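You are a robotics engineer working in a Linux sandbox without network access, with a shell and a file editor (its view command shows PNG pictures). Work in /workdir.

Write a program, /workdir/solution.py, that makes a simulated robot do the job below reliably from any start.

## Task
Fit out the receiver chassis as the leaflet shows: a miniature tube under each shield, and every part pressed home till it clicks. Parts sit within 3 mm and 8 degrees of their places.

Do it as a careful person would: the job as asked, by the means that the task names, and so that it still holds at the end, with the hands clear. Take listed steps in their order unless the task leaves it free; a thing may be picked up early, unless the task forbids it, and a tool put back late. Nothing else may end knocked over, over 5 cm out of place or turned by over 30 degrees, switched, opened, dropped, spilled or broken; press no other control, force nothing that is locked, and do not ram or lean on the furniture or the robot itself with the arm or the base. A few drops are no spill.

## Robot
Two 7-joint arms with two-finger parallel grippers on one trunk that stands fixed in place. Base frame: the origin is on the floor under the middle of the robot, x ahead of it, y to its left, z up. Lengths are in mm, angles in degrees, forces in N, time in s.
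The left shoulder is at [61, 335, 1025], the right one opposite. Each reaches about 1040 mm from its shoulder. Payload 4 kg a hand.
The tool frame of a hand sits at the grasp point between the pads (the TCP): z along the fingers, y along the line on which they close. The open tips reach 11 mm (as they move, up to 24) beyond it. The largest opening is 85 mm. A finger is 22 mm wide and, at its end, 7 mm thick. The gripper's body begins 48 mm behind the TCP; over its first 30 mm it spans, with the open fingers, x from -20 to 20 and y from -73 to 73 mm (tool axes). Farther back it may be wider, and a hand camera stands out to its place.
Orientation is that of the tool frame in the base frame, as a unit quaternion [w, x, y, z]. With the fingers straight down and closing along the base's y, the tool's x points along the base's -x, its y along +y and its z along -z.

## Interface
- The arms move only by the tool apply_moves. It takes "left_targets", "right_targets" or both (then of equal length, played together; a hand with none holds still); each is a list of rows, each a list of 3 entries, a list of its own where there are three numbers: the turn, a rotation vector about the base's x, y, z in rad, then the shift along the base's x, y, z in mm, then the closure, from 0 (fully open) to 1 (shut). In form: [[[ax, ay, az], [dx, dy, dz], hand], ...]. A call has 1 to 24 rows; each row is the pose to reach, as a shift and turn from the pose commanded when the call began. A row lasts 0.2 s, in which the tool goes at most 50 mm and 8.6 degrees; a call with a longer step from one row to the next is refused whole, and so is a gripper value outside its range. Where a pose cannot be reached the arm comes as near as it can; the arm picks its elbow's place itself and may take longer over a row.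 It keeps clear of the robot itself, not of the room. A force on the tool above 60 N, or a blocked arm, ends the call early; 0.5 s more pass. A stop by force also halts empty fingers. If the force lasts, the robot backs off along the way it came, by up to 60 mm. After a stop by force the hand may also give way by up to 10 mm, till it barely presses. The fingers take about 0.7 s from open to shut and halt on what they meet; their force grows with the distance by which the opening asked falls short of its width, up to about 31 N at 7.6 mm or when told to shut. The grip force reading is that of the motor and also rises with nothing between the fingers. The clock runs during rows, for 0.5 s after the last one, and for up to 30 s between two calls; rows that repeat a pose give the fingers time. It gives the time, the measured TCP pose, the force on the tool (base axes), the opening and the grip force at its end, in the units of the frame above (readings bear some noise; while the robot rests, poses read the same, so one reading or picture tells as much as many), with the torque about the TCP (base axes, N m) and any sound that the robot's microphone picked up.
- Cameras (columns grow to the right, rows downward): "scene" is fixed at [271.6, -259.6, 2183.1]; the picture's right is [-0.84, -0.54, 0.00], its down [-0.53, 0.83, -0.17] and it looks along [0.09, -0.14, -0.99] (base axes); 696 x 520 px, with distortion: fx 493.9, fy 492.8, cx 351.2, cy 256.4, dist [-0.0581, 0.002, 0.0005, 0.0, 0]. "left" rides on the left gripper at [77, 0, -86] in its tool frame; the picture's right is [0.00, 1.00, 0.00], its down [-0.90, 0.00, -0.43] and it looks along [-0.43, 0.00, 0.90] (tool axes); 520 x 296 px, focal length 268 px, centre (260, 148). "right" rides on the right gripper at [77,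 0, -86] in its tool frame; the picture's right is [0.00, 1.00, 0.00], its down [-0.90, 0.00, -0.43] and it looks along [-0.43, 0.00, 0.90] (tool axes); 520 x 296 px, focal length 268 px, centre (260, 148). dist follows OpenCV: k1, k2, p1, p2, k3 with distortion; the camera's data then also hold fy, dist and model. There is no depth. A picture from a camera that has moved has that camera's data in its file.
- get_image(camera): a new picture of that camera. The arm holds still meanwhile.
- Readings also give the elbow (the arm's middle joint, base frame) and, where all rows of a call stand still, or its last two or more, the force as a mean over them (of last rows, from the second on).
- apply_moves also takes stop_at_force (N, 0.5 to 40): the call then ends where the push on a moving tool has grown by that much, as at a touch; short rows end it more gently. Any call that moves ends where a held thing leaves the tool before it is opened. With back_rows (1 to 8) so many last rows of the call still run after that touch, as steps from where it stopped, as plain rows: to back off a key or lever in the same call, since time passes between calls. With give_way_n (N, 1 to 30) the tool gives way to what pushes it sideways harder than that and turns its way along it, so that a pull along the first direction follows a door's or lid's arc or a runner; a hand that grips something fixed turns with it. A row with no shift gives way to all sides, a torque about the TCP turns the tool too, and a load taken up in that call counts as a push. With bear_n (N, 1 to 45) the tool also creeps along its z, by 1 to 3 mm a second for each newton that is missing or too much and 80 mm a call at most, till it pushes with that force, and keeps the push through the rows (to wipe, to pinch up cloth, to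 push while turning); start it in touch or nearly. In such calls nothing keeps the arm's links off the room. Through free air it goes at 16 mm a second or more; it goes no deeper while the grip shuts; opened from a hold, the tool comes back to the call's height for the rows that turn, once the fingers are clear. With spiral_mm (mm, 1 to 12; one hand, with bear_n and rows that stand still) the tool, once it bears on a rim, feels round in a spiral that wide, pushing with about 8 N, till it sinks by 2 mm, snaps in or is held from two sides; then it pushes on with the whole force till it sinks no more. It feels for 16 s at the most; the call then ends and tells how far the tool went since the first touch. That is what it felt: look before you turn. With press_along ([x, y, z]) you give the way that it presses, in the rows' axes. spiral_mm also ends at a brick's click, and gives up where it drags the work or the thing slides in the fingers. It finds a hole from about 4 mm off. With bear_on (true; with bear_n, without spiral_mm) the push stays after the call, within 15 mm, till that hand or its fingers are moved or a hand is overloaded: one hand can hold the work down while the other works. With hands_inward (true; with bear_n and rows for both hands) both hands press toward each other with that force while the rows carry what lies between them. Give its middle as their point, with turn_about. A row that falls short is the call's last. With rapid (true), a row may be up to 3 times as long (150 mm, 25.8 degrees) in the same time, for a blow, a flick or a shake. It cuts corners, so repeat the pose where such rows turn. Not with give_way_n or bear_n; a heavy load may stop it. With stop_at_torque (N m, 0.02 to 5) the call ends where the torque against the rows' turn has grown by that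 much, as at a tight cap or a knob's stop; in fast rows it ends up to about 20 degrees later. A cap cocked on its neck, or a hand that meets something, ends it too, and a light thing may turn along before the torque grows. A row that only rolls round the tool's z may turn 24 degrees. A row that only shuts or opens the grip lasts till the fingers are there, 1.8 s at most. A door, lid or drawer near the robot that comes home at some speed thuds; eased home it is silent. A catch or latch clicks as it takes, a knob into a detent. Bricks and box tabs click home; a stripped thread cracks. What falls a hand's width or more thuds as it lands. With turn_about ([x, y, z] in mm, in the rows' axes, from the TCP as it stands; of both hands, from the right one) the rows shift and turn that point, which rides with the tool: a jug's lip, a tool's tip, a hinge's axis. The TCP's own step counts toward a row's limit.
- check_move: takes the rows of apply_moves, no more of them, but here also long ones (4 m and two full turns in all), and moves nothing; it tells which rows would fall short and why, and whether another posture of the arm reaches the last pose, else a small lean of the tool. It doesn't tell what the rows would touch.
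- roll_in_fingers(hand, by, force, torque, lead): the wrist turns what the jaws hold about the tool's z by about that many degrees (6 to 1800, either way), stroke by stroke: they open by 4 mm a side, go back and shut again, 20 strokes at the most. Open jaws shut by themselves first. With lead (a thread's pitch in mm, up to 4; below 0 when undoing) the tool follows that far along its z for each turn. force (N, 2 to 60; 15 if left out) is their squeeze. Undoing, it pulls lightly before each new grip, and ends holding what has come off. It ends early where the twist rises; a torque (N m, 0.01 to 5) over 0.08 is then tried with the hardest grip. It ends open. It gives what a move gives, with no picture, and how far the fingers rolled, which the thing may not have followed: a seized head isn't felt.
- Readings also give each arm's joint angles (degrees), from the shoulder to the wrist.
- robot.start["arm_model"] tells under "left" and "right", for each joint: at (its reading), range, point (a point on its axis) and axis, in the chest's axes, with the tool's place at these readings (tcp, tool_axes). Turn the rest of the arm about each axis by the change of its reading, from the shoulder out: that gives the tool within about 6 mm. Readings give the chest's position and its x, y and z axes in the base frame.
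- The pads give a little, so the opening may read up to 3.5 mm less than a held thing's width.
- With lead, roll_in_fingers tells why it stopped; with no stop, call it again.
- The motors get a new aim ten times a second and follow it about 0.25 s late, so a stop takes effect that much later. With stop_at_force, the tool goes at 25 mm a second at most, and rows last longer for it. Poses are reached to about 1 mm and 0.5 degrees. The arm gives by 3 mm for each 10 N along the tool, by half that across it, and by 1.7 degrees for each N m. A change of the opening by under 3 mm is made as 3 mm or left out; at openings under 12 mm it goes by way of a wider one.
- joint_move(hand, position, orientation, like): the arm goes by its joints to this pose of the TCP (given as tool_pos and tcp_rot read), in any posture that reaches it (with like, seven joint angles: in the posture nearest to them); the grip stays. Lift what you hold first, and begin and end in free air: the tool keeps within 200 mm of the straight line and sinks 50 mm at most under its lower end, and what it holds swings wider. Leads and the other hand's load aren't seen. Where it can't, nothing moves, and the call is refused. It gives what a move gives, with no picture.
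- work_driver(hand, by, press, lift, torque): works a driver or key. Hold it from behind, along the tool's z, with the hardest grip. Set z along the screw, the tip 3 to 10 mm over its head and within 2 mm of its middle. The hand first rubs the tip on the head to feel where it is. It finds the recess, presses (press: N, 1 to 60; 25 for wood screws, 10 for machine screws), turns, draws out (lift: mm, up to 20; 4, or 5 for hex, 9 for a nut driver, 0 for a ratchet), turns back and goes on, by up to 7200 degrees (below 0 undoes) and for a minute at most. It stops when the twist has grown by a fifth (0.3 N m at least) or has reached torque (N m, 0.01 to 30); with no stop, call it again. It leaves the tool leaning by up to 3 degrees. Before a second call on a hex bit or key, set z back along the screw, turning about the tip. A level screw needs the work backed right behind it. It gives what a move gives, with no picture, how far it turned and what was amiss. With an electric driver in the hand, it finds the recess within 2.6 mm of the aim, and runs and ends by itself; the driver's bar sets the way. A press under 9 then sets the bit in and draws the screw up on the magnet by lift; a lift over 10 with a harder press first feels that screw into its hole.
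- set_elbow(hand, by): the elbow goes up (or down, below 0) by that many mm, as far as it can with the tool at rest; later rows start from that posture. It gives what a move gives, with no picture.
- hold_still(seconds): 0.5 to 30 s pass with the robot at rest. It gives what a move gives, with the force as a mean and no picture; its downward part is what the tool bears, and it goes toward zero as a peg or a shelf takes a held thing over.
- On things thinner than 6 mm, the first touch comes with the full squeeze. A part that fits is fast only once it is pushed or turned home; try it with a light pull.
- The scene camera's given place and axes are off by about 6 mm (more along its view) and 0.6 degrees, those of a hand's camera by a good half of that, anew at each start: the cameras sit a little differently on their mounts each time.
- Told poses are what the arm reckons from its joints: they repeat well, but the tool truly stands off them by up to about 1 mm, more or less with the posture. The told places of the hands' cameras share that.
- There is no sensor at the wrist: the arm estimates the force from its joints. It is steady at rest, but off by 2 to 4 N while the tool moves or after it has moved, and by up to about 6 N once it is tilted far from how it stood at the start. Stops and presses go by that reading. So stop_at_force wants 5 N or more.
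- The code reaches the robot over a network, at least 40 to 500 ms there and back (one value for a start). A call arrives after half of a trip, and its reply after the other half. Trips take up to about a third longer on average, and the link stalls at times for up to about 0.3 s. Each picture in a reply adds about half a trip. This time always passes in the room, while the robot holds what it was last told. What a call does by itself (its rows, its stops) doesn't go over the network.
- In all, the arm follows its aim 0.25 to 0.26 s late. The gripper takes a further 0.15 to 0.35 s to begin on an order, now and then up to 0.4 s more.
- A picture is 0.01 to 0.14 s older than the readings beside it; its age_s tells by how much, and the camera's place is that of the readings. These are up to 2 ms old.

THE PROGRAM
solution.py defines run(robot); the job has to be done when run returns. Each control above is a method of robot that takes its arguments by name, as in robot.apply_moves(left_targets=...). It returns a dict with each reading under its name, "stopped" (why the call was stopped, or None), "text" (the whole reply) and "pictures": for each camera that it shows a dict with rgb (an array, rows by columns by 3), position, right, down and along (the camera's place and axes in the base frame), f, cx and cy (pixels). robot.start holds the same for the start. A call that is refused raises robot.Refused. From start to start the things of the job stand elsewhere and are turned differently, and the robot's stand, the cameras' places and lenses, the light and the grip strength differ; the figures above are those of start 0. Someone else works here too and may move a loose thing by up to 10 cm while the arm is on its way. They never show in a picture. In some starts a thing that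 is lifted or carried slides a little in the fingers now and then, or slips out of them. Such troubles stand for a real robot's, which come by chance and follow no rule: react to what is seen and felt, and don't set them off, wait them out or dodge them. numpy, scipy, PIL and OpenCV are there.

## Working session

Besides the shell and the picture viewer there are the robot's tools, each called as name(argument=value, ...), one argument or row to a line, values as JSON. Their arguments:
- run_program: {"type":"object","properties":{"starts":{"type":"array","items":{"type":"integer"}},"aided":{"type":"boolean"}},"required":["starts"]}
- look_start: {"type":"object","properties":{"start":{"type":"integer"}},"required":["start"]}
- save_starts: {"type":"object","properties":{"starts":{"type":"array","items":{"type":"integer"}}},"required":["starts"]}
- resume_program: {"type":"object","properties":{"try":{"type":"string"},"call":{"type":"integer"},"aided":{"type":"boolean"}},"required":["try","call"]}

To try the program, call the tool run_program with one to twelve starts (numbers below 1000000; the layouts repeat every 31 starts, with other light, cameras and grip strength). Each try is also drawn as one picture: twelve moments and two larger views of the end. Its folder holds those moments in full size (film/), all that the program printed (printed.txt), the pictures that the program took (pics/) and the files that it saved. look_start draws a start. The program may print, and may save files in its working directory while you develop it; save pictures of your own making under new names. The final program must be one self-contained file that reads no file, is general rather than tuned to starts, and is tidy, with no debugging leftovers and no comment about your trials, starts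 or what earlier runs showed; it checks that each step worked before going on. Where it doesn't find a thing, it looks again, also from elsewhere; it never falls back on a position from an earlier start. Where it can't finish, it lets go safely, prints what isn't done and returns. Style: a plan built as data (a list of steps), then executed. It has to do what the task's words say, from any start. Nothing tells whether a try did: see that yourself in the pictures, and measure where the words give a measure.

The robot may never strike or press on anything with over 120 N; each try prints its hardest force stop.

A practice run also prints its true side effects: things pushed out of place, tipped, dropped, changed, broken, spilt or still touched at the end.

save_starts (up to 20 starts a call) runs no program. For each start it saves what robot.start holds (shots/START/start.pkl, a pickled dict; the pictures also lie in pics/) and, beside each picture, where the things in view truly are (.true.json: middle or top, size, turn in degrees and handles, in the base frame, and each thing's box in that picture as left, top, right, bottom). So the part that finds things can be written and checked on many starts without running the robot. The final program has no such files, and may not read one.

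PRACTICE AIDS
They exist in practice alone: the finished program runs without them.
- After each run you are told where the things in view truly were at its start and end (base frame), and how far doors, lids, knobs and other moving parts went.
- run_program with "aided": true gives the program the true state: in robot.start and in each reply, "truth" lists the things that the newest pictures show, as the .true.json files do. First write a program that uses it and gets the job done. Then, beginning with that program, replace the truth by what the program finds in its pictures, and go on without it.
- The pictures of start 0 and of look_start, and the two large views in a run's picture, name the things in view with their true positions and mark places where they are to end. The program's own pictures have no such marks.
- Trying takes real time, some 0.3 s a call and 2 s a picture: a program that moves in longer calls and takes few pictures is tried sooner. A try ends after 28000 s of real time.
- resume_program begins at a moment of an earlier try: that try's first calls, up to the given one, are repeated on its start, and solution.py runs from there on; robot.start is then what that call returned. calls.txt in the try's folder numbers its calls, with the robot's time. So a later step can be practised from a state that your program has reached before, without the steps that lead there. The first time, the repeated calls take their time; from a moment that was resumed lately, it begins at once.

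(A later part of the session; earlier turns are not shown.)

```bash
cd /workdir && sed -n 1,140p solution.py; echo ...; tail -120 solution.py
```

```text
"""Fits out the receiver chassis in the order of its leaflet.

The hand cameras find the chassis, the racks and the parts by fitting their outlines to the pictures.
Lengths are in mm, angles in degrees, forces in N. A pose is a 4 x 4 matrix in the base frame.
"""
from collections.abc import Callable
from contextlib import suppress
from copy import copy
from dataclasses import dataclass, replace
from functools import lru_cache
from itertools import chain, product

import cv2
import numpy as np
from scipy.spatial.transform import Rotation

UP = np.array([0.0, 0.0, 1.0])


class Setback(Exception):
    """A move or a check that did not work out."""


# ---------------------------------------------------------------- geometry

def turn(vector):
    return Rotation.from_rotvec(vector, degrees=True).as_matrix()


def turn_vector(matrix):
    return Rotation.from_matrix(matrix).as_rotvec(degrees=True)


def pose(position=(0, 0, 0), rotation=np.eye(3)):
    matrix = np.eye(4)
    matrix[:3, :3], matrix[:3, 3] = rotation, position
    return matrix


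def level_pose(x, y, z, yaw=0.0):
    return pose((x, y, z), turn((0, 0, yaw)))


def inverse(matrix):
    return np.linalg.inv(matrix)


def moved(matrix, points):
    return np.asarray(points, float) @ matrix[:3, :3].T + matrix[:3, 3]


def shifted(matrix, by):
    return pose(by) @ matrix


def length(vector):
    return np.linalg.norm(vector, axis=-1)


def unit(vector):
    return vector / np.maximum(length(vector), 1e-9)[..., None]


def leaning(yaw, tilt):
    """Tool axes with the fingers leaning outward from straight down and the camera on the far side."""
    return turn((0, 0, yaw)) @ turn((0, -tilt, 0)) @ np.diag([1.0, -1.0, -1.0])


def lathe(*profile, at=(0, 0), sides=32):
    """Corners of a round body, given as pairs of height and radius."""
    angle = (np.arange(sides) + 0.5) * 2 * np.pi / sides
    return np.array([(at[0] + r * np.cos(a), at[1] + r * np.sin(a), z) for z, r in profile for a in angle])


def block(half_x, half_y, *heights, at=(0, 0)):
    """Corners of a box, or of a flat rectangle."""
    return np.array([(at[0] + a * half_x, at[1] + b * half_y, z) for z, a, b in product(heights, (-1, 1), (-1, 1))], float)


# ---------------------------------------------------------------- the kit

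# A shape is a list of convex pieces, from the bottom up. Each comes with the mix of red, green and blue
# that is greater inside its outline than outside. HIDES marks a piece that only covers what is behind it.
DARK, LIGHT = (-0.33, -0.33, -0.33), (0.33, 0.33, 0.33)
REDDER, GREENER, BLUER, YELLOWER = (1, -1, 0), (-1, 1, 0), (-0.8, 0, 0.8), (0.4, 0.4, -0.8)
LESS_BLUE, MORE_RED, WOODEN, HIDES = (0, 0, -1), (1, 0, 0), (1.5, -1.5, 0), None

# A profile runs round a part from the middle of its lower end to the middle of its top, as steps of height,
# radius and finish. A finish is the mean and the spread of the logarithms of brightness, red and blue against green.
FINISHES = {
    'black': ((3.5, -0.01, -0.04), (0.45, 0.08, 0.1)),
    'glass': ((4.1, 0.0, -0.09), (0.5, 0.07, 0.07)),
    'pins': ((4.45, 0.0, -0.04), (0.6, 0.06, 0.06)),
    'metal': ((4.55, 0.02, -0.04), (0.45, 0.06, 0.08)),
    'dull': ((4.3, 0.02, -0.06), (0.22, 0.06, 0.08)),
    'bright': ((5.15, -0.01, 0.02), (0.45, 0.03, 0.04)),
    'brass': ((5.2, 0.04, -0.25), (0.4, 0.07, 0.2)),
    'brown': ((3.8, 0.38, -0.2), (0.5, 0.2, 0.15)),
    'red': ((4.4, 0.85, -0.02), (0.5, 0.3, 0.07)),
    'yellow': ((4.9, 0.1, -0.75), (0.4, 0.07, 0.25)),
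    'green': ((4.6, -0.45, -0.35), (0.4, 0.13, 0.14)),
    'blue': ((4.45, -0.42, 0.6), (0.4, 0.2, 0.16)),
}


@dataclass
class Kind:
    """The build of a thing, in a frame whose origin is the middle of its foot."""
    shape: list
    profile: tuple = ()
    width: float = 0.0      # between the fingers
    grips: tuple = ()       # heights above the foot at which it can be held
    plug: float = 0.0       # how far it reaches below its foot
    travel: float = 0.0     # how far it moves from entering its place to being home
    flats: float = 10.0     # the angle between two ways of taking it
    first_flat: float = 0.0

    @property
    def top(self):
        return max(points[:, 2].max() for points, _ in self.shape)

    @property
    def corners(self):
        return np.vstack([points for points, _ in self.shape] + [lathe((-self.plug, self.profile[0][1]), sides=12)])


def octal(shape, profile, width, grips):
    return Kind(shape, ((-12, 9.5, 'pins'), (0, 11, 'pins'), *profile), width, grips, plug=12, travel=12)


def metal_tube(mix, finish):
    return octal([(lathe((0, 15.5), (9, 15.6)), DARK if mix is DARK else HIDES),
                  (lathe((9, 12.8), (51, 12.8), (53, 12), (54, 10.5)), mix)],
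                 ((0, 15.5, 'black'), (6, 15.5, 'black'), (10, 12.8, finish), (53, 12.8, finish), (54, 0, finish)),
                 25.9, (40, 44))


def coil_can(mix, finish):
    return Kind([(block(11, 11, 0, 40), HIDES), (block(11.1, 11.1, 40, 52), mix), (lathe((52, 2.6)), DARK)],
                ((-8, 5, 'pins'), (0, 6, 'pins'), (0, 11, 'bright'), (40, 11, 'metal'),
...
        self.pick(part, grasp)

    def pick(self, part, grasp):
        """Comes down on a part, grips it, checks its width and lifts it out."""
        arm, kind, tool = grasp.arm, part.kind, part.pose @ grasp.hold
        above = shifted(tool, UP * (moved(part.pose, kind.corners)[:, 2].max() + 31 - tool[2, 3]))
        arm.set_opening(grasp.opening)
        if length(arm.position - above[:3, 3]) < 60 and part.stands:
            arm.move(above, pace=20)
        else:
            self.travel(arm, above)
        arm.move(tool, pace=5, stop_at_force=8)
        arm.grip(0)
        if not -2.5 < arm.opening - grasp.width < (2.5 if part.stands else 7):
            raise Setback(f'the fingers did not close on the {part.name}')
        part.attach(arm)
        part.place[1, 3] -= moved(part.place, UP * (kind.top - kind.plug) / 2)[1]
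        arm.load = part
        arm.move(shifted(arm.pose, UP * (min(kind.travel, 20) + 6)), pace=6)

    def put(self, arm, part, goal, due):
        """Carries a part over its place, looks again, lowers it till it touches and presses it in."""
        kind = part.kind

        def above(height):
            return shifted(goal.pose @ inverse(part.place), UP * height)

        def height():
            return part.position[2] - goal.position[2]

        self.travel(arm, above(kind.travel + 20))
        picture = arm.look()
        self.confirm(arm, picture, self.chassis)
        arm.move(above(kind.travel + 11), pace=5)
        free = arm.force
        touched = arm.follow(above(kind.travel + 3), pace=3, stop_at_force=6)
        if not touched:
            arm.follow(above(-1), pace=2 if kind.travel < 20 else 4, stop_at_force=6)
        self.press(arm, free, due, height() + 3)
        if self.clicks < due and height() > 4:
            raise Setback(f'the {part.name} does not go in')

    def press(self, arm, free, due, depth):
        """Pushes down, by depth at most, until it clicks; then eases off. The arm tends to spring outward under load."""
        start, pushed, trim = arm.position, np.zeros(3), np.zeros(3)
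        outward = unit((start - arm.shoulder) * (1, 1, 0))
        for _ in range(16):
            load, gone = arm.force - free, arm.position - start
            if self.clicks >= due or load[2] > 26 or -gone[2] > depth:
                break
            trim += (0.1 * load - 0.4 * gone) * (1, 1, 0)
            aim = trim + UP * (pushed[2] - 3) - 0.33 * outward * (gone[2] - pushed[2] + 2)
            stopped, pushed = arm.nudge(aim - pushed), aim
            if stopped:
                return
        arm.nudge(arm.position - start - pushed + UP / 2, rows=3)

    def let_go(self, arm, opening):
        arm.unload()
        arm.grip(opening)
        arm.move(shifted(arm.pose, UP * 35), pace=12)

    def press_on_top(self, part, due):
        """Presses a part that stands in its place home with the shut fingertips."""
        grasp = best_grasp([self.active], pressing_grasps(part.kind), [part.pose], self.relief(part))
        if not grasp:
            raise Setback(f'there is no room to press the {part.name}')
        arm, tool = grasp.arm, part.pose @ grasp.hold
        self.travel(arm, shifted(tool, UP * 35))
        arm.grip(0)
        arm.move(shifted(tool, UP * 14), pace=8)
        free = arm.force
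        arm.follow(shifted(tool, -2 * UP), pace=3, stop_at_force=6)
        self.press(arm, free, due, arm.position[2] - tool[2, 3] + 4)
        arm.move(shifted(arm.pose, UP * 25), pace=12)
        if self.clicks < due:
            raise Setback(f'the {part.name} does not click')

    def press_again(self):
        """If a part was heard to pop out of its catch, presses the mounted parts in turn till it clicks again."""
        for part in reversed(self.mounted):
            if self.clicks < len(self.mounted):
                with suppress(Setback):
                    self.press_on_top(part, self.clicks + 1)
        if self.clicks < len(self.mounted):
            raise Setback('a part has come loose and does not click again')

    def withdraw(self):
        """Sets down what may still be held and takes the hand away from the work."""
        for _ in range(3):
            with suppress(Setback):
                self.free_hand()
                self.travel(self.active, self.active.rest)
                return
        print(f'The {self.active.side} hand could not be brought to rest.')


# ---------------------------------------------------------------- the plan

@dataclass
class Step:
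    aim: str
    action: Callable
    arguments: tuple = ()


PLAN = [Step('find the chassis and the racks', Bench.survey),
        *(Step(f'mount the {name}', Bench.mount, (name, at)) for name, at in LEAFLET),
        Step('make sure that every part holds', Bench.press_again)]


def run(robot):
    bench = Bench(robot)
    for number, step in enumerate(PLAN):
        try:
            step.action(bench, *step.arguments)
        except Setback as setback:
            print(f'Stopped: {setback}. Not done: {", ".join(left.aim for left in PLAN[number:])}.')
            break
    bench.withdraw()
```

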